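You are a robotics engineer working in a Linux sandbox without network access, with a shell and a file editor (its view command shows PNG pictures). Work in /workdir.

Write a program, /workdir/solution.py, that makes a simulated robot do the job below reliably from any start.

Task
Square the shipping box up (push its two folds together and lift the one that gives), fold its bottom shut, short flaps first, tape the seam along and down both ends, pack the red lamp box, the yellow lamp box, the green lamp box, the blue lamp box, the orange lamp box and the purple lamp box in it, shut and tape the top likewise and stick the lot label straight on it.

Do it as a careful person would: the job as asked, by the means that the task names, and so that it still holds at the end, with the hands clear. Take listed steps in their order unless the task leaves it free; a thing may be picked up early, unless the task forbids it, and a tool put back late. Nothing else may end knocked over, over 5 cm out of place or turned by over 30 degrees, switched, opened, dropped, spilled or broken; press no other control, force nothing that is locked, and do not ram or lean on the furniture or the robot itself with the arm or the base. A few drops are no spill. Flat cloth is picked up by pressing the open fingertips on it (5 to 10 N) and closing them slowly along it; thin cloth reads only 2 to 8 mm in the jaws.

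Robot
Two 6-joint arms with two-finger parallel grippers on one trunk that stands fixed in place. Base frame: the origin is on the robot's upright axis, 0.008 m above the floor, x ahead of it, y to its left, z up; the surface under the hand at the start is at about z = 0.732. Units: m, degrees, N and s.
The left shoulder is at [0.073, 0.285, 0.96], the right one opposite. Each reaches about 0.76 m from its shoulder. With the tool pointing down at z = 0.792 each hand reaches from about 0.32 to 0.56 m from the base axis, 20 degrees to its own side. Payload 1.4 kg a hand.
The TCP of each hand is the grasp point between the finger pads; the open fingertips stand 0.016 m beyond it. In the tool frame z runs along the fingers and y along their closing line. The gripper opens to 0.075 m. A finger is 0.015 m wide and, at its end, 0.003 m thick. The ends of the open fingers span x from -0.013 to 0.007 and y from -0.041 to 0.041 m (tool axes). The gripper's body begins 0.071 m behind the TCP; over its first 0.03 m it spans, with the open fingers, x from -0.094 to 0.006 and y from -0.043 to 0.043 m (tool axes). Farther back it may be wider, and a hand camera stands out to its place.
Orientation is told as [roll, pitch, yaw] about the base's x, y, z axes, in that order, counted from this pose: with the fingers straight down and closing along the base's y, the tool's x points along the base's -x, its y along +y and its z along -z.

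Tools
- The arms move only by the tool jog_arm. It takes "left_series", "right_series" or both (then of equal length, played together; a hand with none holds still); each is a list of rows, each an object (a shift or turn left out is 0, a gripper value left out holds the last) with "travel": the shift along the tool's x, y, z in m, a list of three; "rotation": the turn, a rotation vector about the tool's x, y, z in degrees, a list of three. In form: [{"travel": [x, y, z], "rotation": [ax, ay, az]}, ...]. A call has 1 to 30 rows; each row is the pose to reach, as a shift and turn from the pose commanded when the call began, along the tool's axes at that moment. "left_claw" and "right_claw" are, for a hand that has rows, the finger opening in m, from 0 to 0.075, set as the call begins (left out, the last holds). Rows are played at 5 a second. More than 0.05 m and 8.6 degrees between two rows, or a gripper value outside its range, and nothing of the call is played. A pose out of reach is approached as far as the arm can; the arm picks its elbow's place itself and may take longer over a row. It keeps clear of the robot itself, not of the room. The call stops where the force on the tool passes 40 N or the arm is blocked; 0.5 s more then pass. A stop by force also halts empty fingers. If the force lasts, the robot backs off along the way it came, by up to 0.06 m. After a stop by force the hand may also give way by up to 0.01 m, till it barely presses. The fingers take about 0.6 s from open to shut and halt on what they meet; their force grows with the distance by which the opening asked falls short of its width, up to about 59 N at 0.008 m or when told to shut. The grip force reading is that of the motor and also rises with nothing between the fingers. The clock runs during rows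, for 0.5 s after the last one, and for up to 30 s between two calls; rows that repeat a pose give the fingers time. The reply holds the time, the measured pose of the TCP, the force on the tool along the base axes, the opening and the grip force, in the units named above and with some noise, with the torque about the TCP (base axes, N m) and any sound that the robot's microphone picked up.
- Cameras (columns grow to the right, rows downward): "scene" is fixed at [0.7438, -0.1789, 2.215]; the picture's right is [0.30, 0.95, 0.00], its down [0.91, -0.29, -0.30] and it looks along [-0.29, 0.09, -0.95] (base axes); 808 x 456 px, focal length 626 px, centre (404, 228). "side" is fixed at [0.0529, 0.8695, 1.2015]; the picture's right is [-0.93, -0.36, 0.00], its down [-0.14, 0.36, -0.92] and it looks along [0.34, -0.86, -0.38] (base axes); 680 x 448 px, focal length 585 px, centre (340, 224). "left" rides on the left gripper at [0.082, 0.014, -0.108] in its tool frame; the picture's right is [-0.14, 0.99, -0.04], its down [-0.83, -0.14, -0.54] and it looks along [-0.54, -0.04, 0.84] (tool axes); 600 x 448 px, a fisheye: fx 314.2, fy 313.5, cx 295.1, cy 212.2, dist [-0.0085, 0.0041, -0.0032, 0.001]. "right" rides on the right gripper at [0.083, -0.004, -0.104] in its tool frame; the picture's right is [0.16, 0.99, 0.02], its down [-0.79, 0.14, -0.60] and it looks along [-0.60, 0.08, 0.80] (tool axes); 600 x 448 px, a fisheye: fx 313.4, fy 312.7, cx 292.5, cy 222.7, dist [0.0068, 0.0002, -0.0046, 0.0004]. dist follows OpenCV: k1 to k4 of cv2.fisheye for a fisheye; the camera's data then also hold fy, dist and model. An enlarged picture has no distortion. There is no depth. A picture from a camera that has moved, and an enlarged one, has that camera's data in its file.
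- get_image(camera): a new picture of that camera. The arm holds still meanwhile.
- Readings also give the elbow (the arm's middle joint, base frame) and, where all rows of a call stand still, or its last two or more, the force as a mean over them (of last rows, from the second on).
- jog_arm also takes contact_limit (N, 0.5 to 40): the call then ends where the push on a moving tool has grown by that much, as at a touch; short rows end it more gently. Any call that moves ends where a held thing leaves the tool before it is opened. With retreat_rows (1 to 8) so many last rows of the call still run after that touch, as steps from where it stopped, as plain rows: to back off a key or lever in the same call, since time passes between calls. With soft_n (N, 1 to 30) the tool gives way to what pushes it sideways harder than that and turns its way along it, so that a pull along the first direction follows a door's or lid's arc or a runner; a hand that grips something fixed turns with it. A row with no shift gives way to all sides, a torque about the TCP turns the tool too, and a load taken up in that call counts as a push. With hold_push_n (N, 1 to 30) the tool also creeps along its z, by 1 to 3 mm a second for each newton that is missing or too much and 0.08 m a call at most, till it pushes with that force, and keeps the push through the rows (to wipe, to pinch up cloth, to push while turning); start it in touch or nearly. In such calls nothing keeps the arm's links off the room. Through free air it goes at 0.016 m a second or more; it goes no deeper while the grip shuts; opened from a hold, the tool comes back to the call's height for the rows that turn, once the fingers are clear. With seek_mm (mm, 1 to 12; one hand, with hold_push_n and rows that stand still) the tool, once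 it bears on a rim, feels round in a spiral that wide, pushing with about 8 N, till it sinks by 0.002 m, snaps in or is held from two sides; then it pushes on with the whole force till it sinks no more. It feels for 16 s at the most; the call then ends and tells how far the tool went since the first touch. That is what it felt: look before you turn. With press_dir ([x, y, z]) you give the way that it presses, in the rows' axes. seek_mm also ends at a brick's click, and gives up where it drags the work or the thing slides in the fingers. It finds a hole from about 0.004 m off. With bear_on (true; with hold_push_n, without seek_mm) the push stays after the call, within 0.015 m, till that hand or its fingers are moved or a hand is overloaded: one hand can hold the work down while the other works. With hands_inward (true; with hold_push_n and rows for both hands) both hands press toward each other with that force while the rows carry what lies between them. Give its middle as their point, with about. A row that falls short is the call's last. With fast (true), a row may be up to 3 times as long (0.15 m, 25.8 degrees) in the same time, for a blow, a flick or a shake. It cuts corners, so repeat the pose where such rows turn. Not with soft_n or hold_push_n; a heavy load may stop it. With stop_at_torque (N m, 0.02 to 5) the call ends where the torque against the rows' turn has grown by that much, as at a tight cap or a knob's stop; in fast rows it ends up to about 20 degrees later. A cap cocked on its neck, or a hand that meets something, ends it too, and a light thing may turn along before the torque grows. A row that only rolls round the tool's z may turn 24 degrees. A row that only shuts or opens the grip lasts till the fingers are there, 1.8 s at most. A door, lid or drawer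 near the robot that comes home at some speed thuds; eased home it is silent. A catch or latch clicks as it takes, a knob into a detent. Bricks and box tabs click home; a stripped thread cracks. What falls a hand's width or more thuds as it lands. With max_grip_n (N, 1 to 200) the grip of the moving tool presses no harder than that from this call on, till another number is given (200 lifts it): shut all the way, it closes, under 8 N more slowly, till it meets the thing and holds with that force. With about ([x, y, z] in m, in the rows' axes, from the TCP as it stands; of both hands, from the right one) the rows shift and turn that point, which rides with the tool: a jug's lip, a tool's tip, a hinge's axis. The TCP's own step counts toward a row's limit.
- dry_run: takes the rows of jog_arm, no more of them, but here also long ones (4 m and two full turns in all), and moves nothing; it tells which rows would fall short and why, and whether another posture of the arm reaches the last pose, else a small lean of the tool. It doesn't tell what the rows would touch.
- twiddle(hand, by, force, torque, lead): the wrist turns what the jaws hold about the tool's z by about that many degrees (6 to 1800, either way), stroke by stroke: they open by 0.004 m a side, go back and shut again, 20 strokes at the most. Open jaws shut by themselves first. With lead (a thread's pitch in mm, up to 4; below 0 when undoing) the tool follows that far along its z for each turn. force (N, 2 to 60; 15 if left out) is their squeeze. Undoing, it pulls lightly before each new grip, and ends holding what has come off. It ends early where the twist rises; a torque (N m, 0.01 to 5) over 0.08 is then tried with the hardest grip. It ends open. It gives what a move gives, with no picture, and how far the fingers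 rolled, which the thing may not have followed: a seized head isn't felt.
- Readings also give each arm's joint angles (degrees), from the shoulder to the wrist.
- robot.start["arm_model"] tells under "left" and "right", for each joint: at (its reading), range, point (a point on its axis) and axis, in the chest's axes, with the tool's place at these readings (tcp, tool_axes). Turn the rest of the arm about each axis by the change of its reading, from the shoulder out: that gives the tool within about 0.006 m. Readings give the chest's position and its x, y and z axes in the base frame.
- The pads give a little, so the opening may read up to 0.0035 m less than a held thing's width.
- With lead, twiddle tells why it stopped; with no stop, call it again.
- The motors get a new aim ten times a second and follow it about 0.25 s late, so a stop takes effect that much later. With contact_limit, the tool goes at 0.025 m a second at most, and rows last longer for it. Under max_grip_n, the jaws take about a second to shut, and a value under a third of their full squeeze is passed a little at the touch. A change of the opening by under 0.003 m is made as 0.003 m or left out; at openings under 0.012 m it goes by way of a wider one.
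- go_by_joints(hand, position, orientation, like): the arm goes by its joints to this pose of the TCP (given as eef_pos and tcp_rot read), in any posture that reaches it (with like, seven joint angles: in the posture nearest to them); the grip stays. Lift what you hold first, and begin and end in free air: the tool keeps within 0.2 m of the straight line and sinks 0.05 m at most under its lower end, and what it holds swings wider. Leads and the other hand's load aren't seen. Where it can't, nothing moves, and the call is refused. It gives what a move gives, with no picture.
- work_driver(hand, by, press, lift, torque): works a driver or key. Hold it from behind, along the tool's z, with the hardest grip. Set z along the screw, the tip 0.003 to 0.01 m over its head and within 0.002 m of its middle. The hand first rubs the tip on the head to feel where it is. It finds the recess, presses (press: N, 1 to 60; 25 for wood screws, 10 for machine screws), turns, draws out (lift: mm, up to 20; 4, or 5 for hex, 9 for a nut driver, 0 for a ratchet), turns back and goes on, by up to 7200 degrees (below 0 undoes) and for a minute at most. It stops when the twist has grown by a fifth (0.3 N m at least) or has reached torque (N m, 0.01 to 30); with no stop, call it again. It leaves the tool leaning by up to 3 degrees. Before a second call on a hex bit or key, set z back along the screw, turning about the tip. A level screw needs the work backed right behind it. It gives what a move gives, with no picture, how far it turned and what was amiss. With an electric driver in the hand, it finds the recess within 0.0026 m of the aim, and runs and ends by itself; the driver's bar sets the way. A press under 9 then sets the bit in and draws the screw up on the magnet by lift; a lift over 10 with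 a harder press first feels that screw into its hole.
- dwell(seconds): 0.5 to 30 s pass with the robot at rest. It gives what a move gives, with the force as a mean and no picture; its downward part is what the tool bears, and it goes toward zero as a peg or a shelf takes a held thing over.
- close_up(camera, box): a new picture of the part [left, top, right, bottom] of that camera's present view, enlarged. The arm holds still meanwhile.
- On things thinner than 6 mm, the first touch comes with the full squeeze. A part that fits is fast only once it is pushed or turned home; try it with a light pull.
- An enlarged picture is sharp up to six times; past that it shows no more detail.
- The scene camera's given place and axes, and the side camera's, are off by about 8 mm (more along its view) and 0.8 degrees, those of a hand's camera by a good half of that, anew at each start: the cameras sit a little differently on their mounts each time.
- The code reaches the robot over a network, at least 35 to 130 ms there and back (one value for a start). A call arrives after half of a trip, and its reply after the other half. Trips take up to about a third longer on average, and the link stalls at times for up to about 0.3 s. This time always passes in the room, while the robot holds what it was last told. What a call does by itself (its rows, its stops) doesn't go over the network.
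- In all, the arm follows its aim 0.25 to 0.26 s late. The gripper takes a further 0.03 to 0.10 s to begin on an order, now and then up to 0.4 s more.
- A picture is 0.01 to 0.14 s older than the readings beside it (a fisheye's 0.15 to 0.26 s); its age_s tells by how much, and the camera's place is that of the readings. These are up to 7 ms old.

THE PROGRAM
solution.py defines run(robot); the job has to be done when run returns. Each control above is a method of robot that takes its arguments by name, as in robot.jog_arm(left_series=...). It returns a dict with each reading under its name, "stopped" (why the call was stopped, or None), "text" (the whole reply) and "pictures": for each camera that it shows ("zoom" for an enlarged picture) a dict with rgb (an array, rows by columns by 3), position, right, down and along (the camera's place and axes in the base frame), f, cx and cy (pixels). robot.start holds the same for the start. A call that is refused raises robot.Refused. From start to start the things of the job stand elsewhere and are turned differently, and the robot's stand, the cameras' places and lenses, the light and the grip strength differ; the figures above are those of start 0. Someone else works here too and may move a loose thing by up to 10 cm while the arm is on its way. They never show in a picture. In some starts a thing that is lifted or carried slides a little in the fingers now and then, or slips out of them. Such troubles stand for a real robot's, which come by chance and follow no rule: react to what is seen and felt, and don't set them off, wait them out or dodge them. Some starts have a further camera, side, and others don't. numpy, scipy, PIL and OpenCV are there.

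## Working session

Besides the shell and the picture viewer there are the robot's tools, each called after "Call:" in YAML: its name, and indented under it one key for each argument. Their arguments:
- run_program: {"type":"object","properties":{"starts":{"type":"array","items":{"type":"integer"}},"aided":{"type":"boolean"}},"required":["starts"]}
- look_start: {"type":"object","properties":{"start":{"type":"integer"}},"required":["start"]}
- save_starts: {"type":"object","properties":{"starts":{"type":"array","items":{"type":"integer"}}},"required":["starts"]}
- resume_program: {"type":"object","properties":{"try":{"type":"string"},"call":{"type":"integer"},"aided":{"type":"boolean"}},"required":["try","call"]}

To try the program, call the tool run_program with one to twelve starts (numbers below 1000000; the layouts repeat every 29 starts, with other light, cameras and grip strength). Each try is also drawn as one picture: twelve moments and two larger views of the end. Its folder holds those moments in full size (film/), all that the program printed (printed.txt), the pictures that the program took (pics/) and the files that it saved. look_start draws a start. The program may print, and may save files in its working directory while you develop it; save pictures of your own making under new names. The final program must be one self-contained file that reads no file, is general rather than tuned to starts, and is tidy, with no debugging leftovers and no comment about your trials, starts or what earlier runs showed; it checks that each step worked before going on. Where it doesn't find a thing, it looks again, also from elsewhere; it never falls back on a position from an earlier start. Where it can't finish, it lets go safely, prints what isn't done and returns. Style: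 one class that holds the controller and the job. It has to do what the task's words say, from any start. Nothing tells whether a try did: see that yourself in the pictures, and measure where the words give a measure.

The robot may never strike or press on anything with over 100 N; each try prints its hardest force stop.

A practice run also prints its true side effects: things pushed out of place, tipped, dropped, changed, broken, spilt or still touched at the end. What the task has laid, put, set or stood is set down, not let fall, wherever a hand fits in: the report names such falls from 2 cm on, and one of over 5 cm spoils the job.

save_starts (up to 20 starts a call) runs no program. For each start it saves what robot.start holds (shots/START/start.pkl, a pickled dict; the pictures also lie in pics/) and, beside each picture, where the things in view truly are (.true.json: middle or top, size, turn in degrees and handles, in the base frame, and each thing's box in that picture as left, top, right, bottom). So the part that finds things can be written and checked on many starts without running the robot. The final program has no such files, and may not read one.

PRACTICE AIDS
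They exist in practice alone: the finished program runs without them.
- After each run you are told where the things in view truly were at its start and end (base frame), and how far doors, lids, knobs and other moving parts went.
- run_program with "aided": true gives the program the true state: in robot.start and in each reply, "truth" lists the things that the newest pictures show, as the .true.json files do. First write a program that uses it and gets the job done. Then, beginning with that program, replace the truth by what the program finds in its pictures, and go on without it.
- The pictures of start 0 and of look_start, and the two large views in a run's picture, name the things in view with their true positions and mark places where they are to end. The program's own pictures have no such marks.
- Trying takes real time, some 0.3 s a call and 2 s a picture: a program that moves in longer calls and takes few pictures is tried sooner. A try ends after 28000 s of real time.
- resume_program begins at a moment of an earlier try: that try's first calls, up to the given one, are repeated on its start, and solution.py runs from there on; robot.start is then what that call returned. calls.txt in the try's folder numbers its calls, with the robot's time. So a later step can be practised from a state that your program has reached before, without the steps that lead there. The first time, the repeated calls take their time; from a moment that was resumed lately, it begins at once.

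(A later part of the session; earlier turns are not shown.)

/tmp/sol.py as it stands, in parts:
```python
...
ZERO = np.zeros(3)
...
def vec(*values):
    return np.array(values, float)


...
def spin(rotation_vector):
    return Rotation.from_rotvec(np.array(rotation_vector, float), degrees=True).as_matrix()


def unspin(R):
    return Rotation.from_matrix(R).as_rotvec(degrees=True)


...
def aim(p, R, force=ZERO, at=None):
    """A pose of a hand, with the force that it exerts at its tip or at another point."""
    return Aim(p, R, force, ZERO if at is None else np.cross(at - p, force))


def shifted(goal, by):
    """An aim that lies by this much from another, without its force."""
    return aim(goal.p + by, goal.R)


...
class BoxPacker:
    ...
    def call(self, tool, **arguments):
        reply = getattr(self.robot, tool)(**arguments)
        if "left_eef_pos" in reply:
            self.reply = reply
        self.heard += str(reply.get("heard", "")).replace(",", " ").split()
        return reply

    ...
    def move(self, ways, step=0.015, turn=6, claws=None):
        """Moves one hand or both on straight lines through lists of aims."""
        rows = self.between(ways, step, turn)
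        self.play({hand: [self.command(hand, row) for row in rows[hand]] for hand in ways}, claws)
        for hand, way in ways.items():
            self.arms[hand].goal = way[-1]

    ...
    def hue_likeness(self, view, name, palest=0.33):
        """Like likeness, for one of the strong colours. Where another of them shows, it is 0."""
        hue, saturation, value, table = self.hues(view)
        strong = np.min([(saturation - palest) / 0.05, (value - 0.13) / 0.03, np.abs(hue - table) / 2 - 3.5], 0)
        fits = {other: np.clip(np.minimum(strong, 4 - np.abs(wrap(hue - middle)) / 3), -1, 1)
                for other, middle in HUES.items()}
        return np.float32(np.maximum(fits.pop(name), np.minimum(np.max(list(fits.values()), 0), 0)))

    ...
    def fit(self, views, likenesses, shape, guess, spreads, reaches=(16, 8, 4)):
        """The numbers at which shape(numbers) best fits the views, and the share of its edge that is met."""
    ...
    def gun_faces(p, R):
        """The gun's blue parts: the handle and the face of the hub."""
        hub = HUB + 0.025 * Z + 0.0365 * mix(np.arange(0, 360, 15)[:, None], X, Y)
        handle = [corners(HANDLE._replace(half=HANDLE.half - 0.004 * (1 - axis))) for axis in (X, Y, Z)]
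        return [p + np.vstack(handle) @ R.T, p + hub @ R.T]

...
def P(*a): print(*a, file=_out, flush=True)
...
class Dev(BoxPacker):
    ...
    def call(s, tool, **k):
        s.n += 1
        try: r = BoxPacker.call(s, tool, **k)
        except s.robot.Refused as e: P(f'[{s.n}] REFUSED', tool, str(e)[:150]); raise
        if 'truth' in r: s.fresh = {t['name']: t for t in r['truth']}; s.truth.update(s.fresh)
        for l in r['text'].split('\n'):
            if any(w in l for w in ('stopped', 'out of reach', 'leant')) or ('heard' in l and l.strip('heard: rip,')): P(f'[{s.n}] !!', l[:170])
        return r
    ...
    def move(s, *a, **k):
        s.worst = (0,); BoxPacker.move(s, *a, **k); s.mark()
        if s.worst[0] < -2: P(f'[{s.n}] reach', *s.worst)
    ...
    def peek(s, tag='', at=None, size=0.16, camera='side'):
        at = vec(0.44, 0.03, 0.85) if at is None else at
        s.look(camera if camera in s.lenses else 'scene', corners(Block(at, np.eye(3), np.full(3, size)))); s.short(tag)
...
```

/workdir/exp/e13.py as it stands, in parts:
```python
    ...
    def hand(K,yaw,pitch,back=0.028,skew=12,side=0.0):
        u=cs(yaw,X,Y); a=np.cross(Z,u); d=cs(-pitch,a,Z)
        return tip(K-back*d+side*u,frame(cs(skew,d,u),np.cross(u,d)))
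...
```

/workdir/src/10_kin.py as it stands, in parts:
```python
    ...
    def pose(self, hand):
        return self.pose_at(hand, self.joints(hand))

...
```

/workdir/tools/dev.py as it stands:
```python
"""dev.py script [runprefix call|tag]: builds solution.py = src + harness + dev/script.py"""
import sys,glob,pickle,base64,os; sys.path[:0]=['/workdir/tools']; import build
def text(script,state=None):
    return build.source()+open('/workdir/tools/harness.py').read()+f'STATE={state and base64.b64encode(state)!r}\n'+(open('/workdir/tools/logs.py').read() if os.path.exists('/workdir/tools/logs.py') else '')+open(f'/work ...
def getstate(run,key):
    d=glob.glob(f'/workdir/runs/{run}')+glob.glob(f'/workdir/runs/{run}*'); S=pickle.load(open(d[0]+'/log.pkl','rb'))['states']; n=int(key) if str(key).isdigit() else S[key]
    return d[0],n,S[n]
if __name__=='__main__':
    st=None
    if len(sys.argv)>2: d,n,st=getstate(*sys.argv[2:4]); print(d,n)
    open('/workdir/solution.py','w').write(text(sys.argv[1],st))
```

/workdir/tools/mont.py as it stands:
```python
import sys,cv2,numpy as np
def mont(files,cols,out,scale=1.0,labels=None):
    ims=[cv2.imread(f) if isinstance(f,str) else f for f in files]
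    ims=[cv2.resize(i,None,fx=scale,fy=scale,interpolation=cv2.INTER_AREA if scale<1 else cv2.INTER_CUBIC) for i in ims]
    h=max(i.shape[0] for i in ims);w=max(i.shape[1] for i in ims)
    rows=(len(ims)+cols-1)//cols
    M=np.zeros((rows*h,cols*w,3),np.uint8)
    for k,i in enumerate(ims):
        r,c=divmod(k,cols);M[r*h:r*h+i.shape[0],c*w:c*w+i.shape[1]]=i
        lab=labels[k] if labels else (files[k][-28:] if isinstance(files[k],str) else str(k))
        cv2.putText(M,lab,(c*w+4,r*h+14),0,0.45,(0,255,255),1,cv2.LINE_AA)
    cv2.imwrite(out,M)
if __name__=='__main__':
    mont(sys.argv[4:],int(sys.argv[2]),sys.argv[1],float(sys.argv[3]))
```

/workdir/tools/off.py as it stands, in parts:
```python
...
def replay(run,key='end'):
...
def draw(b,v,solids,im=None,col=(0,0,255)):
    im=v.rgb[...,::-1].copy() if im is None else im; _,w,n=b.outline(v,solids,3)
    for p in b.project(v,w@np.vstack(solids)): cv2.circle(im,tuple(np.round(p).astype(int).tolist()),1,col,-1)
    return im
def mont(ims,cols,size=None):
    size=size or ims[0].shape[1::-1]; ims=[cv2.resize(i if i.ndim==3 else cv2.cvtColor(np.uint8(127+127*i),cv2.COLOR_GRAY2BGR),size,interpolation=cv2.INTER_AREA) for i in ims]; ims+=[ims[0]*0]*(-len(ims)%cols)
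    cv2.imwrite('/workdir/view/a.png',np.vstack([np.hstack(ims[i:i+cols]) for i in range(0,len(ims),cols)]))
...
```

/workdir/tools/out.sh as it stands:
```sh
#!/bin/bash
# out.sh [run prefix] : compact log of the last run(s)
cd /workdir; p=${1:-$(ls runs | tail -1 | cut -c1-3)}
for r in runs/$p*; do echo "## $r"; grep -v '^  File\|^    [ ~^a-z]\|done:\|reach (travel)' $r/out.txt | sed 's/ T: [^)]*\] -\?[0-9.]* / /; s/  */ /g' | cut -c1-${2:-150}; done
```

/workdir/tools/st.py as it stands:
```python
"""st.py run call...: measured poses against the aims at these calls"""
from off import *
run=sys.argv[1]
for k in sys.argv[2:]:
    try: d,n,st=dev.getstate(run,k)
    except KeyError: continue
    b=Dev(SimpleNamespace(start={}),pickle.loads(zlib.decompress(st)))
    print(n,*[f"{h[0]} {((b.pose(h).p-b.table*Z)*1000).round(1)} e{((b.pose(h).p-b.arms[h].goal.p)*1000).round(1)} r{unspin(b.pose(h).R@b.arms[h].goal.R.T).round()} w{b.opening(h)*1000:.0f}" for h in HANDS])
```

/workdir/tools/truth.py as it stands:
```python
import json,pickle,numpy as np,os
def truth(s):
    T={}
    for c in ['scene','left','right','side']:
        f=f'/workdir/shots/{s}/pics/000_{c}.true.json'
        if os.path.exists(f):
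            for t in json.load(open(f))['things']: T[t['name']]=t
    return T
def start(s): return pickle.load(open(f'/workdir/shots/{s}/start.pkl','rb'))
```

Call:
run_program:
  starts: [6,23,15]
  aided: true

```text
start 6: the program ran to its end; ended at 256 s after 132 calls; force stops 0; side effects: small carton right is still touched; small carton right bottom is still touched; picture: runs/084_start6/film.png
truly, at the start (base frame, m): red lamp box middle [0.498, -0.524, 0.777], turned 70.0 degrees; shipping box inside top [0.45, -0.009, 0.813], turned -81.0 degrees; yellow lamp box middle [0.495, -0.355, 0.777], turned -109.0 degrees; green lamp box middle [0.524, -0.287, 0.777], turned -173.0 degrees; blue lamp box middle [0.408, -0.385, 0.777], turned 87.0 degrees; orange lamp box middle [0.627, -0.336, 0.777], turned 89.0 degrees; purple lamp box middle [0.648, -0.413, 0.777], turned -55.0 degrees; lot label middle [0.488, 0.412, 0.809], turned -63.0 degrees; shipping box left bottom flap middle [0.404, 0.019, 0.743], turned to 0.0 degrees (shut 90.0, open 0.0); shipping box front bottom flap middle [0.406, -0.016, 0.736], turned to 0.0 degrees (shut 90.0, open 0.0); shipping box right bottom flap middle [0.44, -0.198, 0.739], turned to -0.0 degrees (shut 90.0, open 0.0); shipping box back bottom flap middle [0.43, -0.164, 0.745], turned to 0.0 degrees (shut 90.0, open 0.0); shipping box left wall middle [0.493, 0.034, 0.743], turned to 2.0 degrees (shut 90.0, open 0.0); shipping box back wall middle [0.523, -0.149, 0.745], turned to 178.0 degrees (shut 90.0, open 0.0); shipping box left top flap middle [0.581, 0.049, 0.743], turned to 0.0 degrees (shut 90.0, open 0.0); shipping box front top flap middle [0.591, 0.015, 0.736], turned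 to 0.0 degrees (shut 90.0, open 0.0)
truly, at the end (base frame, m): shipping box middle [0.364, 0.081, 0.866], turned -77.0 degrees; red lamp box middle [0.498, -0.524, 0.777], turned 70.0 degrees; shipping box inside top [0.439, 0.098, 0.915], turned -77.0 degrees; yellow lamp box middle [0.495, -0.355, 0.777], turned -109.0 degrees; green lamp box middle [0.524, -0.287, 0.777], turned -173.0 degrees; blue lamp box middle [0.408, -0.385, 0.777], turned 87.0 degrees; orange lamp box middle [0.627, -0.336, 0.777], turned 89.0 degrees; purple lamp box middle [0.648, -0.413, 0.777], turned -55.0 degrees; lot label middle [0.488, 0.412, 0.809], turned -63.0 degrees; shipping box right bottom flap middle [0.462, 0.002, 0.95], turned to 31.5 degrees (shut 90.0, open 0.0); shipping box right wall middle [0.465, -0.018, 0.866], turned to 84.6 degrees (shut 90.0, open 0.0); shipping box back bottom flap middle [0.517, 0.102, 0.96], turned to -1.5 degrees (shut 90.0, open 0.0); shipping box front bottom flap middle [0.364, 0.081, 0.96], turned to 0.1 degrees (shut 90.0, open 0.0); shipping box right top flap middle [0.465, -0.018, 0.776], turned to -0.0 degrees (shut 90.0, open 0.0); shipping box back wall middle [0.516, 0.102, 0.866], turned to 95.4 degrees (shut 90.0, open 0.0); shipping box back top flap middle [0.515, 0.102, 0.772], turned to 1.3 degrees (shut 90.0, open 0.0)
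truly, parts that move: shipping box left bottom flap turns from 90 (shut) to 0 (open) degrees: 0 at the start, 0 to 0 on the way, -0 at the end; shipping box front bottom flap turns from 90 (shut) to 0 (open) degrees: 0 at the start, 0 to 0.1 on the way, 0.1 at the end; shipping box right bottom flap turns from 90 (shut) to 0 (open) degrees: -0 at the start, -0 to 31.5 on the way, 31.5 at the end; shipping box back bottom flap turns from 90 (shut) to 0 (open) degrees: 0 at the start, -4.6 to 0.9 on the way, -1.5 at the end; shipping box left wall turns from 90 (shut) to 0 (open) degrees: 2 at the start, 2 to 135 on the way, 84.2 at the end; shipping box back wall turns from 90 (shut) to 0 (open) degrees: 178 at the start, 45 to 178 on the way, 95.4 at the end; shipping box left top flap turns from 90 (shut) to 0 (open) degrees: 0 at the start, 0 to 1.2 on the way, 1.2 at the end; shipping box front top flap turns from 90 (shut) to 0 (open) degrees: 0 at the start, 0 to 0 on the way, 0 at the end

start 23: the program ran to its end; ended at 328 s after 153 calls; force stops 0; side effects: none; picture: runs/084_start23/film.png
truly, at the start (base frame, m): shipping box middle [0.568, 0.148, 0.751], turned -121.0 degrees; red lamp box middle [0.73, -0.129, 0.792], turned -106.0 degrees; shipping box inside top [0.525, 0.174, 0.828], turned -121.0 degrees; yellow lamp box middle [0.415, -0.121, 0.792], turned -74.0 degrees; green lamp box middle [0.561, -0.339, 0.792], turned -98.0 degrees; blue lamp box middle [0.601, -0.173, 0.792], turned 29.0 degrees; orange lamp box middle [0.47, -0.193, 0.792], turned -64.0 degrees; purple lamp box middle [0.419, -0.292, 0.792], turned 19.0 degrees; lot label middle [0.531, 0.581, 0.824], turned -98.0 degrees; shipping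 box back bottom flap middle [0.41, 0.069, 0.76], turned to 0.0 degrees (shut 90.0, open 0.0); shipping box right bottom flap middle [0.395, 0.037, 0.754], turned to -0.0 degrees (shut 90.0, open 0.0); shipping box front bottom flap middle [0.487, 0.197, 0.751], turned to 0.0 degrees (shut 90.0, open 0.0); shipping box back wall middle [0.49, 0.02, 0.76], turned to 178.0 degrees (shut 90.0, open 0.0); shipping box right wall middle [0.471, -0.01, 0.754], turned to 2.0 degrees (shut 90.0, open 0.0); shipping box left bottom flap middle [0.509, 0.225, 0.758], turned to 0.0 degrees (shut 90.0, open 0.0); shipping box left wall middle [0.586, 0.178, 0.758], turned to 2.0 degrees (shut 90.0, open 0.0)
truly, at the end (base frame, m): shipping box middle [0.494, 0.192, 0.751], turned -70.0 degrees; red lamp box middle [0.73, -0.129, 0.792], turned -106.0 degrees; shipping box inside top [0.447, 0.175, 0.828], turned -70.0 degrees; yellow lamp box middle [0.415, -0.121, 0.792], turned -74.0 degrees; green lamp box middle [0.561, -0.339, 0.792], turned -98.0 degrees; blue lamp box middle [0.601, -0.173, 0.792], turned 29.0 degrees; orange lamp box middle [0.47, -0.193, 0.792], turned -64.0 degrees; purple lamp box middle [0.419, -0.292, 0.792], turned 19.0 degrees; lot label middle [0.531, 0.581, 0.824], turned -98.0 degrees; shipping box left bottom flap middle [0.397, 0.194, 0.758], turned to 0.0 degrees (shut 90.0, open 0.0); shipping box front bottom flap middle [0.406, 0.16, 0.751], turned to -0.0 degrees (shut 90.0, open 0.0); shipping box left wall middle [0.482, 0.225, 0.758], turned to 2.0 degrees (shut 90.0, open 0.0); shipping box back bottom flap middle [0.456, 0.019, 0.76], turned to 0.0 degrees (shut 90.0, open 0.0); shipping box back wall middle [0.545, 0.051, 0.76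], turned to 178.0 degrees (shut 90.0, open 0.0); shipping box right bottom flap middle [0.472, -0.013, 0.754], turned to 0.0 degrees (shut 90.0, open 0.0); shipping box left top flap middle [0.567, 0.255, 0.758], turned to 0.0 degrees (shut 90.0, open 0.0)
truly, parts that move: shipping box back bottom flap turns from 90 (shut) to 0 (open) degrees: 0 at the start, 0 to 0 on the way, 0 at the end; shipping box right bottom flap turns from 90 (shut) to 0 (open) degrees: -0 at the start, -0 to -0 on the way, 0 at the end; shipping box front bottom flap turns from 90 (shut) to 0 (open) degrees: 0 at the start, 0 to 0 on the way, -0 at the end; shipping box back wall turns from 90 (shut) to 0 (open) degrees: 178 at the start, 178 to 178 on the way, 178 at the end; shipping box right wall turns from 90 (shut) to 0 (open) degrees: 2 at the start, 2 to 2 on the way, 2 at the end; shipping box left bottom flap turns from 90 (shut) to 0 (open) degrees: 0 at the start, 0 to 0 on the way, 0 at the end; shipping box left wall turns from 90 (shut) to 0 (open) degrees: 2 at the start, 2 to 2 on the way, 2 at the end; shipping box left top flap turns from 90 (shut) to 0 (open) degrees: 0 at the start, 0 to 0 on the way, 0 at the end

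start 15: the program ran to its end; ended at 473 s after 223 calls; force stops 0; side effects: none; picture: runs/084_start15/film.png
truly, at the start (base frame, m): shipping box middle [0.545, -0.013, 0.743], turned -109.0 degrees; red lamp box middle [0.448, -0.561, 0.784], turned 107.0 degrees; shipping box inside top [0.498, 0.002, 0.819], turned -109.0 degrees; yellow lamp box middle [0.503, -0.453, 0.784], turned 8.0 degrees; green lamp box middle [0.374, -0.39, 0.784], turned -173.0 degrees; blue lamp box middle [0.366, -0.522, 0.784], turned -105.0 degrees; orange lamp box middle [0.546, -0.329, 0.784], turned -45.0 degrees; purple lamp box middle [0.454, -0.312, 0.784], turned -55.0 degrees; lot label middle [0.59, 0.384, 0.816], turned -104.0 degrees; shipping box back bottom flap middle [0.408, -0.126, 0.752], turned to 0.0 degrees (shut 90.0, open 0.0); shipping box right bottom flap middle [0.401, -0.16, 0.745], turned to -0.0 degrees (shut 90.0, open 0.0); shipping box front bottom flap middle [0.456, 0.016, 0.743], turned to 0.0 degrees (shut 90.0, open 0.0); shipping box left bottom flap middle [0.471, 0.049, 0.749], turned to 0.0 degrees (shut 90.0, open 0.0); shipping box back wall middle [0.497, -0.156, 0.752], turned to 178.0 degrees (shut 90.0, open 0.0); shipping box left wall middle [0.556, 0.02, 0.749], turned to 2.0 degrees (shut 90.0, open 0.0); shipping box back top flap middle [0.586, -0.185, 0.752], turned to 0.0 degrees (shut 90.0, open 0.0)
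truly, at the end (base frame, m): shipping box middle [0.541, 0.033, 0.798], turned -66.0 degrees; red lamp box middle [0.448, -0.561, 0.784], turned 107.0 degrees; shipping box inside top [0.471, 0.002, 0.749], turned -66.0 degrees; yellow lamp box middle [0.503, -0.453, 0.784], turned 8.0 degrees; green lamp box middle [0.374, -0.39, 0.784], turned -173.0 degrees; blue lamp box middle [0.366, -0.522, 0.784], turned -105.0 degrees; orange lamp box middle [0.546, -0.329, 0.784], turned -45.0 degrees; purple lamp box middle [0.378, -0.32, 0.784], turned -59.0 degrees; lot label middle [0.59, 0.384, 0.816], turned -104.0 degrees; blue tape gun middle [0.466, 0.499, 0.77], turned -64.0 degrees; shipping box left top flap middle [0.426, 0.102, 0.888], turned to 0.6 degrees (shut 90.0, open 0.0); shipping box left wall middle [0.426, 0.103, 0.798], turned to 88.7 degrees (shut 90.0, open 0.0)
truly, parts that move: shipping box back bottom flap turns from 90 (shut) to 0 (open) degrees: 0 at the start, -5.5 to 90.3 on the way, 90.3 at the end; shipping box right bottom flap turns from 90 (shut) to 0 (open) degrees: -0 at the start, -0 to 110.2 on the way, 89.9 at the end; shipping box front bottom flap turns from 90 (shut) to 0 (open) degrees: 0 at the start, -3.4 to 90.3 on the way, 90.2 at the end; shipping box left bottom flap turns from 90 (shut) to 0 (open) degrees: 0 at the start, 0 to 90.2 on the way, 89.9 at the end; shipping box back wall turns from 90 (shut) to 0 (open) degrees: 178 at the start, 45 to 178 on the way, 91.3 at the end; shipping box left wall turns from 90 (shut) to 0 (open) degrees: 2 at the start, 2 to 135 on the way, 88.7 at the end; shipping box back top flap turns from 90 (shut) to 0 (open) degrees: 0 at the start, -0.5 to 1.1 on the way, 1.1 at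 the end; shipping box left top flap turns from 90 (shut) to 0 (open) degrees: 0 at the start, 0 to 0.6 on the way, 0.6 at the end
```

```bash
cd /workdir && bash tools/out.sh | head -170
```

```text
## runs/084_start15
== [75] t=122.5 s1
== [87] t=158.6 s2
fold 0.0006
17 0.019
 [118] over 47 in [0.433, -0.033, 0.875] th [135.0, 135.0] bb=0 lb=0 lt=0 rb=0
 [122] squared 0 in [0.425, 0.046, 0.819] th [91.7, 88.3] bb=0 lb=0
[ 0.4695 0.0638 -85.3249] [ 0.4734 0.0858 -86.9227 77.9791]
== [123] t=240.9 s3
 [128] carried 63 in [0.396, 0.01, 0.959] th [89.9, 90.1] bb=-2 fb=0 lb=0 rb=0
 [130] set 65 in [0.394, 0.017, 0.938] th [92.9, 87.1] bb=-1 fb=0 lb=0 rb=0
[133] reach -19.4 left [ 34. 56. 14. 85. 101. -43.]
[ 0.4706 0.0367 -72.9768 90. ]
 box [ 0.4698 0.0361 -74.3482 86.7022] 0.84
== [135] t=273.4 s4
 box [ 0.4696 0.0364 -74.3635 86.3154] 0.73
 miss left [7. 1. 1.]
 [139] the right flap doesn't fold 90 in [0.472, 0.041, 0.922] th [87.5, 92.5] bb=-1 bt=0 fb=0 ft=0 rb=110
[140] reach -14.2 left [36. 63. 14. 87. 98. 57.]
 box [ 0.4721 0.0415 -74.0163 88.0509] 0.72
 box [ 0.4731 0.0411 -74.3395 87.7393] 0.8
 miss right [-6. -3. 5.]
 [147] the left flap doesn't fold 90 in [0.476, 0.031, 0.922] th [87.4, 92.6] bb=-1 fb=0 lb=89 lt=0 rb=101
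 box [ 0.4769 0.03 -72.9623 87.2287] 0.86
 miss left [-1. 1. 7.]
 [151] the back flap doesn't fold 90 in [0.476, 0.031, 0.922] th [87.4, 92.6] bb=37 fb=-1 lb=90 lt=0 rb=101
 miss left [-3. 4. 1.]
 [154] the back flap doesn't go down 90 in [0.475, 0.019, 0.922] th [88.7, 91.3] bb=86 fb=-1 lb=89 lt=0 rb=89
 box [ 0.4745 0.0191 -67.5104 88.0242] 0.96
 miss right [ 2. -3. -2.]
 [159] the back flap isn't held 90 in [0.474, 0.019, 0.922] th [91.2, 88.8] bb=90 fb=-1 lb=90 rb=90
 miss left [ -4. -11. 1.]
 [162] the front flap doesn't fold 90 in [0.474, 0.019, 0.922] th [88.8, 91.2] bb=90 fb=90 lb=90 lt=0 rb=90
 miss right [ -1. -4. -10.]
 [165] the long flaps aren't held 90 in [0.475, 0.02, 0.922] th [91.2, 88.8] bb=90 fb=87 lb=90 rb=90
== [165] t=341.4 s5
 box [ 0.4752 0.0196 -67.3291 88.9725] 0.86
 box [ 0.4773 0.0206 -67.3885 88.9716] 0.84
 gun hold [ 0.0001 0.0029 -1.5074] 0.48148148148148145
[181] reach -20.7 left [ 55. 61. 14. 51. 162. 51.]
[182] reach -20.4 left [ 54. 58. 14. 54. 161. 50.]
 rips 2 [-7. -2. -9.]
[183] reach -24.3 left [ 54. 55. 14. 57. 161. 49.]
 rips 1 [ 2. -7. -4.]
 [184] on top 90 in [0.478, 0.021, 0.922] th [91.3, 88.7] bb=90 fb=90 lb=90 rb=90
[187] reach -3.3 left [ 53. 50. 22. 52. 161. 47.]
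 rips 6 [ 3. -3. -4.]
 box [ 0.4759 0.0218 -67.3387 89.9659] 0.75
 rips 1 [-0. -1. -3.]
[192] !! heard: rip, snap
 rips 1 [ 38. -13. 43.]
 [193] far wall 90 in [0.482, 0.004, 0.922] th [91.3, 88.7] bb=90 fb=90 lb=90 rb=90
[195] !! heard: snap
 [205] taped 90 in [0.482, 0.004, 0.922] th [88.7] fb=90 lt=0 rb=90
== [205] t=441.6 s6
 box [ 0.4819 0.0044 -65.9561 88.8873] 0.88
 box [ 0.4819 0.0043 -65.913 88.9252] 0.88
 apart 0.22340268748220296
 [215] lifted 170 in [0.551, 0.038, 0.856] th [88.7, 88.7] ft=0 lb=90 lt=0 rb=90 rt=0
 [217] back 133 in [0.461, 0.0, 0.813] th [88.7, 88.7] ft=0 lb=90 lt=0 rb=90 rt=0
 [219] set 90 in [0.471, 0.002, 0.749] th [88.7, 88.8] ft=0 lb=89 lt=0 rb=89 rt=0
 box [ 0.4706 -0.0005 -65.134 91.7358] 0.79
== [223] t=472.6 s7
== [223] t=472.6 end
## runs/084_start23
== [76] t=132.0 s1
== [88] t=164.1 s2
[93] reach -2.3 right [ 45. 55. 55. 89. 130. 86.]
fold -0.0029
fold 0.0032
fold -0.0012
5 0.0436
 [113] over 0 in [0.447, 0.175, 0.828] th [178.0, 2.0] bb=0 bt=0 fb=0 lb=0 lt=0
 [117] squared 0 in [0.447, 0.175, 0.828] th [2.0] fb=0 lb=0
ABORT Traceback (most recent call last):
 P(place, self.locate("carton", "left"))
RuntimeError: the carton isn't to be seen

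== [153] t=327.8 end
## runs/084_start6
== [75] t=119.2 s1
== [87] t=143.9 s2
fold -0.0001
17 0.0181
 [111] over 48 in [0.423, -0.02, 0.869] th [135.0, 135.0] lb=0 lt=0 rb=0 rt=0
 [115] squared 0 in [0.41, 0.062, 0.813] th [91.6, 91.6] bb=0 lb=0 rb=0
[ 0.4533 0.0803 -80.9771] [ 0.4579 0.0719 -83.1161 89.7593]
== [116] t=213.8 s3
 [121] carried 63 in [0.376, 0.02, 0.947] th [90.9, 89.1] bb=-2 fb=0 lb=0 rb=0
 [123] set 65 in [0.377, 0.026, 0.931] th [95.2, 84.8] bb=0 fb=0 lb=0 rb=0
[ 0.4504 0.0375 -73.3982 90. ]
 box [ 0.4496 0.0414 -74.9329 84.2981] 0.98
== [128] t=245.4 s4
 box [ 0.4495 0.041 -74.968 84.3424] 0.98
 miss left [13. 0. 10.]
 [132] the right flap doesn't fold 90 in [0.439, 0.098, 0.915] th [84.6, 95.4] bb=-1 bt=1 fb=0 rb=31 rt=0
ABORT Traceback (most recent call last):
RuntimeError: the right flap doesn't fold

== [132] t=256.0 end
```

```bash
cd /workdir
cat > dev/d7.py <<'E'
def main(s):
    g=s.arms['left'].goal; R=spin(-73*Z)
    def show(t): s.peek(t); P('     tip',(1000*(s.pose('left').p-g.p)@R).round(1),(unspin(s.pose('left').R@g.R.T)@R).round(1),s.fresh['shipping box']['centre'],s.fresh['shipping box']['yaw'],[(k[13:24],v['foot_top_z'][0]) for k,v in s.fresh.items() if 'top flap' in k and 'foot_top_z' in v])
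    P(s.table); show('0'); s.call('dwell',seconds=5); show('wait')
    for dz in (5,10,14,17,20): s.move({'left':[shifted(g,-dz/1000*Z)]}); show(dz)
E
./py tools/dev.py d7 084_start6 121; ./py tools/st.py 084_start23 $(seq 102 110) | cut -c1-200
```

```text
/workdir/runs/084_start6 121
102 l [435.6 328.8 103.3] e[-0.4  1.   0.3] r[ 0. -0.  0.] w0 r [586.4 -36.  108.6] e[1.  1.8 5.6] r[ 0. -1.  0.] w0
103 l [435.6 328.8 103.3] e[-0.4  1.   0.3] r[ 0. -0.  0.] w0 r [586.4 -36.  108.6] e[1.  1.8 5.6] r[ 0. -1.  0.] w0
104 l [437.3 330.    5. ] e[1.2 2.1 2. ] r[ 0. -0.  0.] w0 r [585.  -35.3   7.3] e[-0.4  2.5  4.3] r[ 0. -0.  0.] w0
105 l [435.2 330.7   0.7] e[-0.8  2.9  0.7] r[0. 0. 0.] w0 r [585.8 -36.7   7.8] e[0.4 1.1 4.8] r[ 0. -0.  0.] w0
106 l [435.4 328.6   0.8] e[-4.8 10.9  0.8] r[0. 1. 1.] w0 r [584.9 -35.    2.7] e[ 0.6 -0.   7.7] r[ 0. -0.  0.] w0
107 l [439.6 323.    1.1] e[-0.6  5.3  1.1] r[0. 0. 0.] w0 r [577.4 -20.   11.1] e[-3.9  7.6  1.9] r[1. 1. 1.] w0
108 l [439.8 322.7   1.6] e[-0.4  5.   1.6] r[0. 0. 1.] w0 r [575.4 -21.3   4.9] e[-5.9  6.3 -1.9] r[1. 1. 1.] w0
109 l [439.7 322.6   1.5] e[-0.5  4.9  1.5] r[0. 0. 0.] w0 r [576.8 -20.7   9.4] e[-4.4  6.9 -0. ] r[1. 1. 1.] w0
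110 l [439.4 307.    3.6] e[ -0.8 -10.7   3.6] r[-2. -0. -1.] w0 r [554.9  10.1  72.9] e[-22.   27.1  -3.9] r[3. 3. 3.] w0
```

Call:
resume_program:
  try: "084_start6"
  call: 121
  aided: true

```text
start 6: the program ran to its end; ended at 244 s after 13 calls; force stops 0; side effects: small carton back bottom is still touched; picture: runs/085_start6/film.png
truly, at the start (base frame, m): red lamp box middle [0.498, -0.524, 0.777], turned 70.0 degrees; shipping box inside top [0.45, -0.009, 0.813], turned -81.0 degrees; yellow lamp box middle [0.495, -0.355, 0.777], turned -109.0 degrees; green lamp box middle [0.524, -0.287, 0.777], turned -173.0 degrees; blue lamp box middle [0.408, -0.385, 0.777], turned 87.0 degrees; orange lamp box middle [0.627, -0.336, 0.777], turned 89.0 degrees; purple lamp box middle [0.648, -0.413, 0.777], turned -55.0 degrees; lot label middle [0.488, 0.412, 0.809], turned -63.0 degrees; shipping box left bottom flap middle [0.404, 0.019, 0.743], turned to 0.0 degrees (shut 90.0, open 0.0); shipping box front bottom flap middle [0.406, -0.016, 0.736], turned to 0.0 degrees (shut 90.0, open 0.0); shipping box right bottom flap middle [0.44, -0.198, 0.739], turned to -0.0 degrees (shut 90.0, open 0.0); shipping box back bottom flap middle [0.43, -0.164, 0.745], turned to 0.0 degrees (shut 90.0, open 0.0); shipping box left wall middle [0.493, 0.034, 0.743], turned to 2.0 degrees (shut 90.0, open 0.0); shipping box back wall middle [0.523, -0.149, 0.745], turned to 178.0 degrees (shut 90.0, open 0.0); shipping box left top flap middle [0.581, 0.049, 0.743], turned to 0.0 degrees (shut 90.0, open 0.0); shipping box front top flap middle [0.591, 0.015, 0.736], turned to 0.0 degrees (shut 90.0, open 0.0)
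truly, at the end (base frame, m): shipping box middle [0.33, 0.013, 0.854], turned -74.0 degrees; red lamp box middle [0.498, -0.524, 0.777], turned 70.0 degrees; shipping box inside top [0.377, 0.026, 0.931], turned -74.0 degrees; yellow lamp box middle [0.495, -0.355, 0.777], turned -109.0 degrees; green lamp box middle [0.524, -0.287, 0.777], turned -173.0 degrees; blue lamp box middle [0.408, -0.385, 0.777], turned 87.0 degrees; orange lamp box middle [0.627, -0.336, 0.777], turned 89.0 degrees; purple lamp box middle [0.648, -0.413, 0.777], turned -55.0 degrees; lot label middle [0.488, 0.412, 0.809], turned -63.0 degrees; shipping box back bottom flap middle [0.428, 0.028, 1.004], turned to -0.8 degrees (shut 90.0, open 0.0); shipping box back wall middle [0.467, 0.04, 0.919], turned to 94.6 degrees (shut 90.0, open 0.0); shipping box right bottom flap middle [0.393, -0.093, 0.967], turned to -0.0 degrees (shut 90.0, open 0.0); shipping box left bottom flap middle [0.33, 0.122, 0.969], turned to -0.0 degrees (shut 90.0, open 0.0); shipping box front bottom flap middle [0.292, 0.001, 0.939], turned to 0.1 degrees (shut 90.0, open 0.0); shipping box right wall middle [0.43, -0.081, 0.886], turned to 85.4 degrees (shut 90.0, open 0.0); shipping box left wall middle [0.367, 0.134, 0.888], turned to 85.4 degrees (shut 90.0, open 0.0)
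truly, parts that move: shipping box left bottom flap turns from 90 (shut) to 0 (open) degrees: 0 at the start, 0 to 0 on the way, -0 at the end; shipping box front bottom flap turns from 90 (shut) to 0 (open) degrees: 0 at the start, 0 to 0.1 on the way, 0.1 at the end; shipping box right bottom flap turns from 90 (shut) to 0 (open) degrees: -0 at the start, -0 to -0 on the way, -0 at the end; shipping box back bottom flap turns from 90 (shut) to 0 (open) degrees: 0 at the start, -4.6 to 0 on the way, -0.8 at the end; shipping box left wall turns from 90 (shut) to 0 (open) degrees: 2 at the start, 2 to 135 on the way, 85.4 at the end; shipping box back wall turns from 90 (shut) to 0 (open) degrees: 178 at the start, 45 to 178 on the way, 94.6 at the end; shipping box left top flap turns from 90 (shut) to 0 (open) degrees: 0 at the start, 0 to 1.2 on the way, 1.2 at the end; shipping box front top flap turns from 90 (shut) to 0 (open) degrees: 0 at the start, 0 to 0 on the way, 0 at the end
```

```bash
cd /workdir && cat runs/085*/out.txt | cut -c1-170; ./py tools/mont.py view/a.png 2 0.8 $(ls runs/085*/pics/*.png | sed -n '2p;$p')
```

```text
0.7330934708305954
  [122] 0 T: [0.332, 0.009, 0.868] -74.0 63 in [0.376, 0.02, 0.947] th [90.9, 89.1] bb=-2 fb=0 lb=0 rb=0
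     tip [ 0.3 -2.  -2. ] [-0.   0.3 -0.3] [0.332, 0.009, 0.868] -74.0 []
  [124] wait T: [0.331, 0.009, 0.868] -74.0 63 in [0.376, 0.02, 0.947] th [90.9, 89.1] bb=-2 fb=0 lb=0 rb=0
     tip [-0.2 -1.2 -1.7] [ 0.1  0.3 -0.2] [0.331, 0.009, 0.868] -74.0 []
  [126] 5 T: [0.33, 0.01, 0.863] -74.0 63 in [0.375, 0.021, 0.942] th [90.9, 89.1] bb=-2 fb=0 lb=0 rb=0
     tip [-0.8 -1.6 -7.2] [-0.2  0.6 -0.1] [0.33, 0.01, 0.863] -74.0 []
  [128] 10 T: [0.329, 0.01, 0.856] -74.0 64 in [0.375, 0.021, 0.935] th [90.9, 89.1] bb=-2 fb=0 lb=0 rb=0
     tip [ -0.4  -1.8 -14. ] [-0.3  0.8 -0.2] [0.329, 0.01, 0.856] -74.0 []
  [130] 14 T: [0.33, 0.011, 0.855] -74.0 64 in [0.376, 0.023, 0.933] th [92.7, 87.3] bb=-1 fb=0 lb=0 rb=0
     tip [  1.9  -0.7 -16.7] [ 0.1  0.2 -0.1] [0.33, 0.011, 0.855] -74.0 []
  [132] 17 T: [0.33, 0.012, 0.854] -74.0 64 in [0.377, 0.025, 0.932] th [94.1, 85.9] bb=-1 fb=0 lb=0 rb=0
     tip [  3.8  -0.4 -18.1] [ 0.3 -0.3 -0.1] [0.33, 0.012, 0.854] -74.0 []
  [134] 20 T: [0.33, 0.013, 0.854] -74.0 65 in [0.377, 0.026, 0.931] th [94.6, 85.4] bb=0 fb=0 lb=0 rb=0
     tip [  3.5   0.  -18.9] [ 0.4 -0.5  0. ] [0.33, 0.013, 0.854] -74.0 []
== [134] t=243.5 end
```

View /workdir/view/a.png

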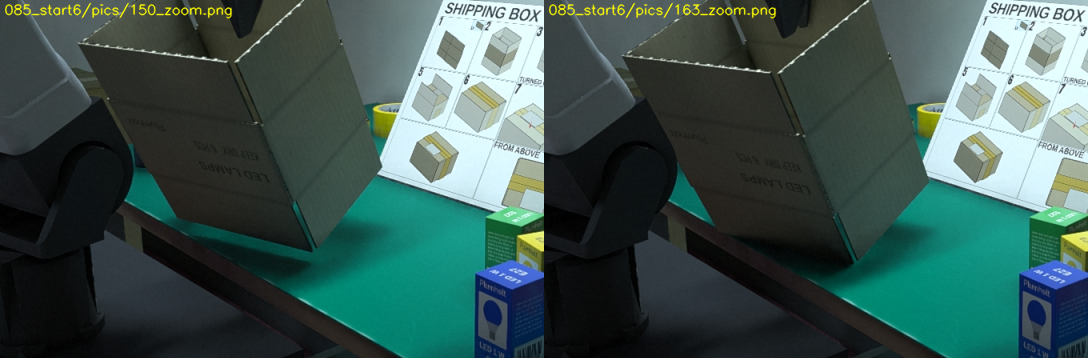

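```bash
cd /workdir && ls runs/084_start15/pics/*.png | tail -16 | xargs -n1 basename | tr '\n' ' '; ./py tools/st.py 084_start15 181 182 183 187 191 192 194| cut -c1-200; cat > /tmp/c26.py <<'E'
from off import *
b,V=replay('084_start15'); V=[v for v in V if 176<v.n<207]
for v in V: print(v.n,v.camera,v.truth.get('blue tape gun'))
mont([v.rgb[...,::-1] for v in V][-6:],3,(560,380))
E
./py /tmp/c26.py | cut -c1-200
```

```text
197_zoom.png 199_zoom.png 202_left.png 208_zoom.png 212_left.png 213_zoom.png 218_zoom.png 223_zoom.png 228_zoom.png 242_zoom.png 245_zoom.png 248_zoom.png 252_zoom.png 254_zoom.png 256_zoom.png 261_zoom.png 181 l [539.5 -80.7 318.5] e[-0.6 -1.6 -9.5] r[ 1.  0. -0.] w22 r [500.6  11.5 189.1] e[-3.1  0.7 -5.2] r[1. 1. 1.] w20
182 l [535.1 -73.2 373.1] e[-5.   5.9 -8.9] r[ 1. -1. -1.] w22 r [500.5  11.7 189.1] e[-3.2  0.9 -5.2] r[1. 1. 1.] w20
183 l [523.3 -56.6 391.9] e[-5.4 -4.8 -4.3] r[-1. -1. -2.] w22 r [500.4  11.7 189. ] e[-3.3  0.8 -5.3] r[1. 1. 1.] w20
187 l [421.4 198.8 363.7] e[-1.4 -3.8 -4.1] r[ 1.  1. -1.] w22 r [393.  -46.1 171.7] e[-0.9 -0.7  3.4] r[ 0.  0. -0.] w20
191 l [396.1 262.  322.2] e[-0.8 -0.1 -3. ] r[1. 1. 0.] w22 r [493.   18.  186.5] e[-9.4 -4.  -7.3] r[-1.  2.  0.] w20
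192 l [400.3 220.5 321.5] e[  2.7 -39.9  43.3] r[-10.  -8.  -9.] w22 r [493.1  18.  186.6] e[-9.3 -4.  -7.3] r[-1.  2.  0.] w20
194 l [413.1 220.4 315.6] e[-1.4  0.5 -4. ] r[ 0.  0. -0.] w22 r [493.1  17.9 186.5] e[-9.3 -4.1 -7.4] r[-1.  2.  0.] w20
179 left {'name': 'blue tape gun', 'centre': [0.536, -0.13, 1.038], 'size': [0.307, 0.125, 0.058], 'yaw': -62.0, 'tilt': 92, 'foot_top_z': [0.873, 1.203], 'handles': [[0.519, -0.094, 1.125]]}
180 scene {'name': 'blue tape gun', 'centre': [0.536, -0.13, 1.038], 'size': [0.307, 0.125, 0.058], 'yaw': -62.0, 'tilt': 92, 'foot_top_z': [0.873, 1.203], 'handles': [[0.519, -0.094, 1.125]]}
184 side {'name': 'blue tape gun', 'centre': [0.515, -0.091, 1.09], 'size': [0.307, 0.125, 0.058], 'yaw': -65.0, 'tilt': 91, 'foot_top_z': [0.927, 1.253], 'handles': [[0.501, -0.058, 1.179]]}
188 scene {'name': 'blue tape gun', 'centre': [0.422, 0.149, 1.081], 'size': [0.307, 0.125, 0.058], 'yaw': -68.0, 'tilt': 90, 'foot_top_z': [0.924, 1.238], 'handles': [[0.394, 0.218, 1.14]]}
193 side {'name': 'blue tape gun', 'centre': [0.396, 0.166, 1.052], 'size': [0.307, 0.125, 0.058], 'yaw': -74.0, 'tilt': 94, 'foot_top_z': [0.924, 1.179], 'handles': [[0.371, 0.254, 1.079]]}
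205 side {'name': 'blue tape gun', 'centre': [0.466, 0.499, 0.77], 'size': [0.307, 0.125, 0.058], 'yaw': -64.0, 'tilt': 0, 'foot_top_z': [0.741, 0.799], 'handles': [[0.41, 0.576, 0.77]]}
```

View /workdir/view/a.png

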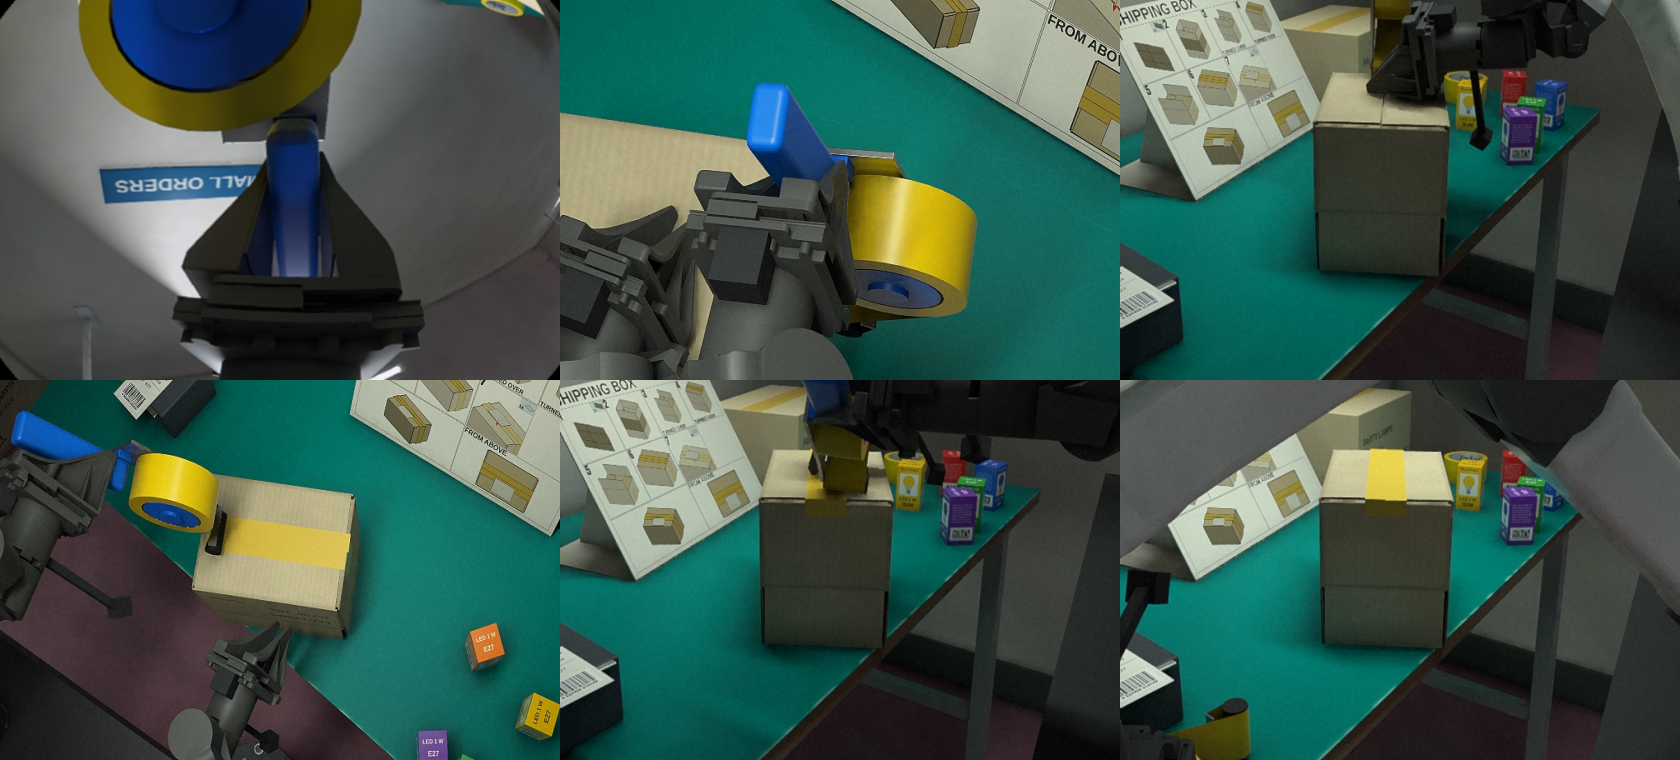

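```bash
cd /workdir && cat > /tmp/c26.py <<'E'
from off import *
_,V=replay('084_start15'); V={v.n:v for v in V}
b,_=replay('084_start15',180); hand=b.pose('left')
def hold_of(n): return aim(b.gun_hold.p+(n[0],0,n[1]),spin(n[2]*Y)@b.gun_hold.R)
def pose(n): h=hold_of(n); R=hand.R@h.R.T; return hand.p-R@h.p,R
shape=lambda n:b.gun_faces(*pose(n))
t=V[179].truth['blue tape gun']
def err(n): p,R=pose(n); return (1000*(vec(t['centre'],t['handles'][0])-p)@R).round(1).ravel()
print(err(ZERO))
for vs in ([V[179]],[V[180]],[V[179],V[180]]):
  L=[np.where(b.hue_likeness(v,"blue")>0,np.float32(1),np.float32(-1)) for v in vs]
  for g in (ZERO,vec(.008,0,0),vec(-.008,0,4)):
    n,met=b.fit(vs,L,shape,g,(.005,.003,3),(32,16,8,4)); print(n,round(met,2),err(n))
mont([draw(b,v,shape(n)) for v in vs],2,(560,400))
E
./py /tmp/c26.py | cut -c1-200
```

```text
[ 28.5  18.9  -1.1 -65.8   2.7   0.4]
[-0.0012  0.0053  0.5243] 0.77 [ 27.4  18.9   3.7 -66.8   2.7   6.1]
[-0.0009  0.005   0.1963] 0.78 [ 27.6  18.9   3.7 -66.7   2.7   5.5]
[-0.0017  0.0063  1.2683] 0.77 [ 27.2  18.9   4.  -67.    2.7   7.6]
[-0.0082  0.0011  0.0829] 0.72 [ 20.3  18.9  -0.1 -73.9   2.7   1.5]
[-0.0081  0.001   0.0799] 0.72 [ 20.4  18.9  -0.1 -73.9   2.7   1.5]
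[-0.0082  0.0011  0.0977] 0.71 [ 20.3  18.9  -0.1 -74.    2.7   1.5]
[ 0.0001  0.0029 -1.5074] 0.48 [ 28.1  18.9   3.2 -66.2   2.7   2.2]
[ 0.0003  0.003  -1.5624] 0.48 [ 28.2  18.9   3.3 -66.1   2.7   2.2]
[ 0.0001  0.0029 -1.4315] 0.48 [ 28.1  18.9   3.1 -66.2   2.7   2.2]
```

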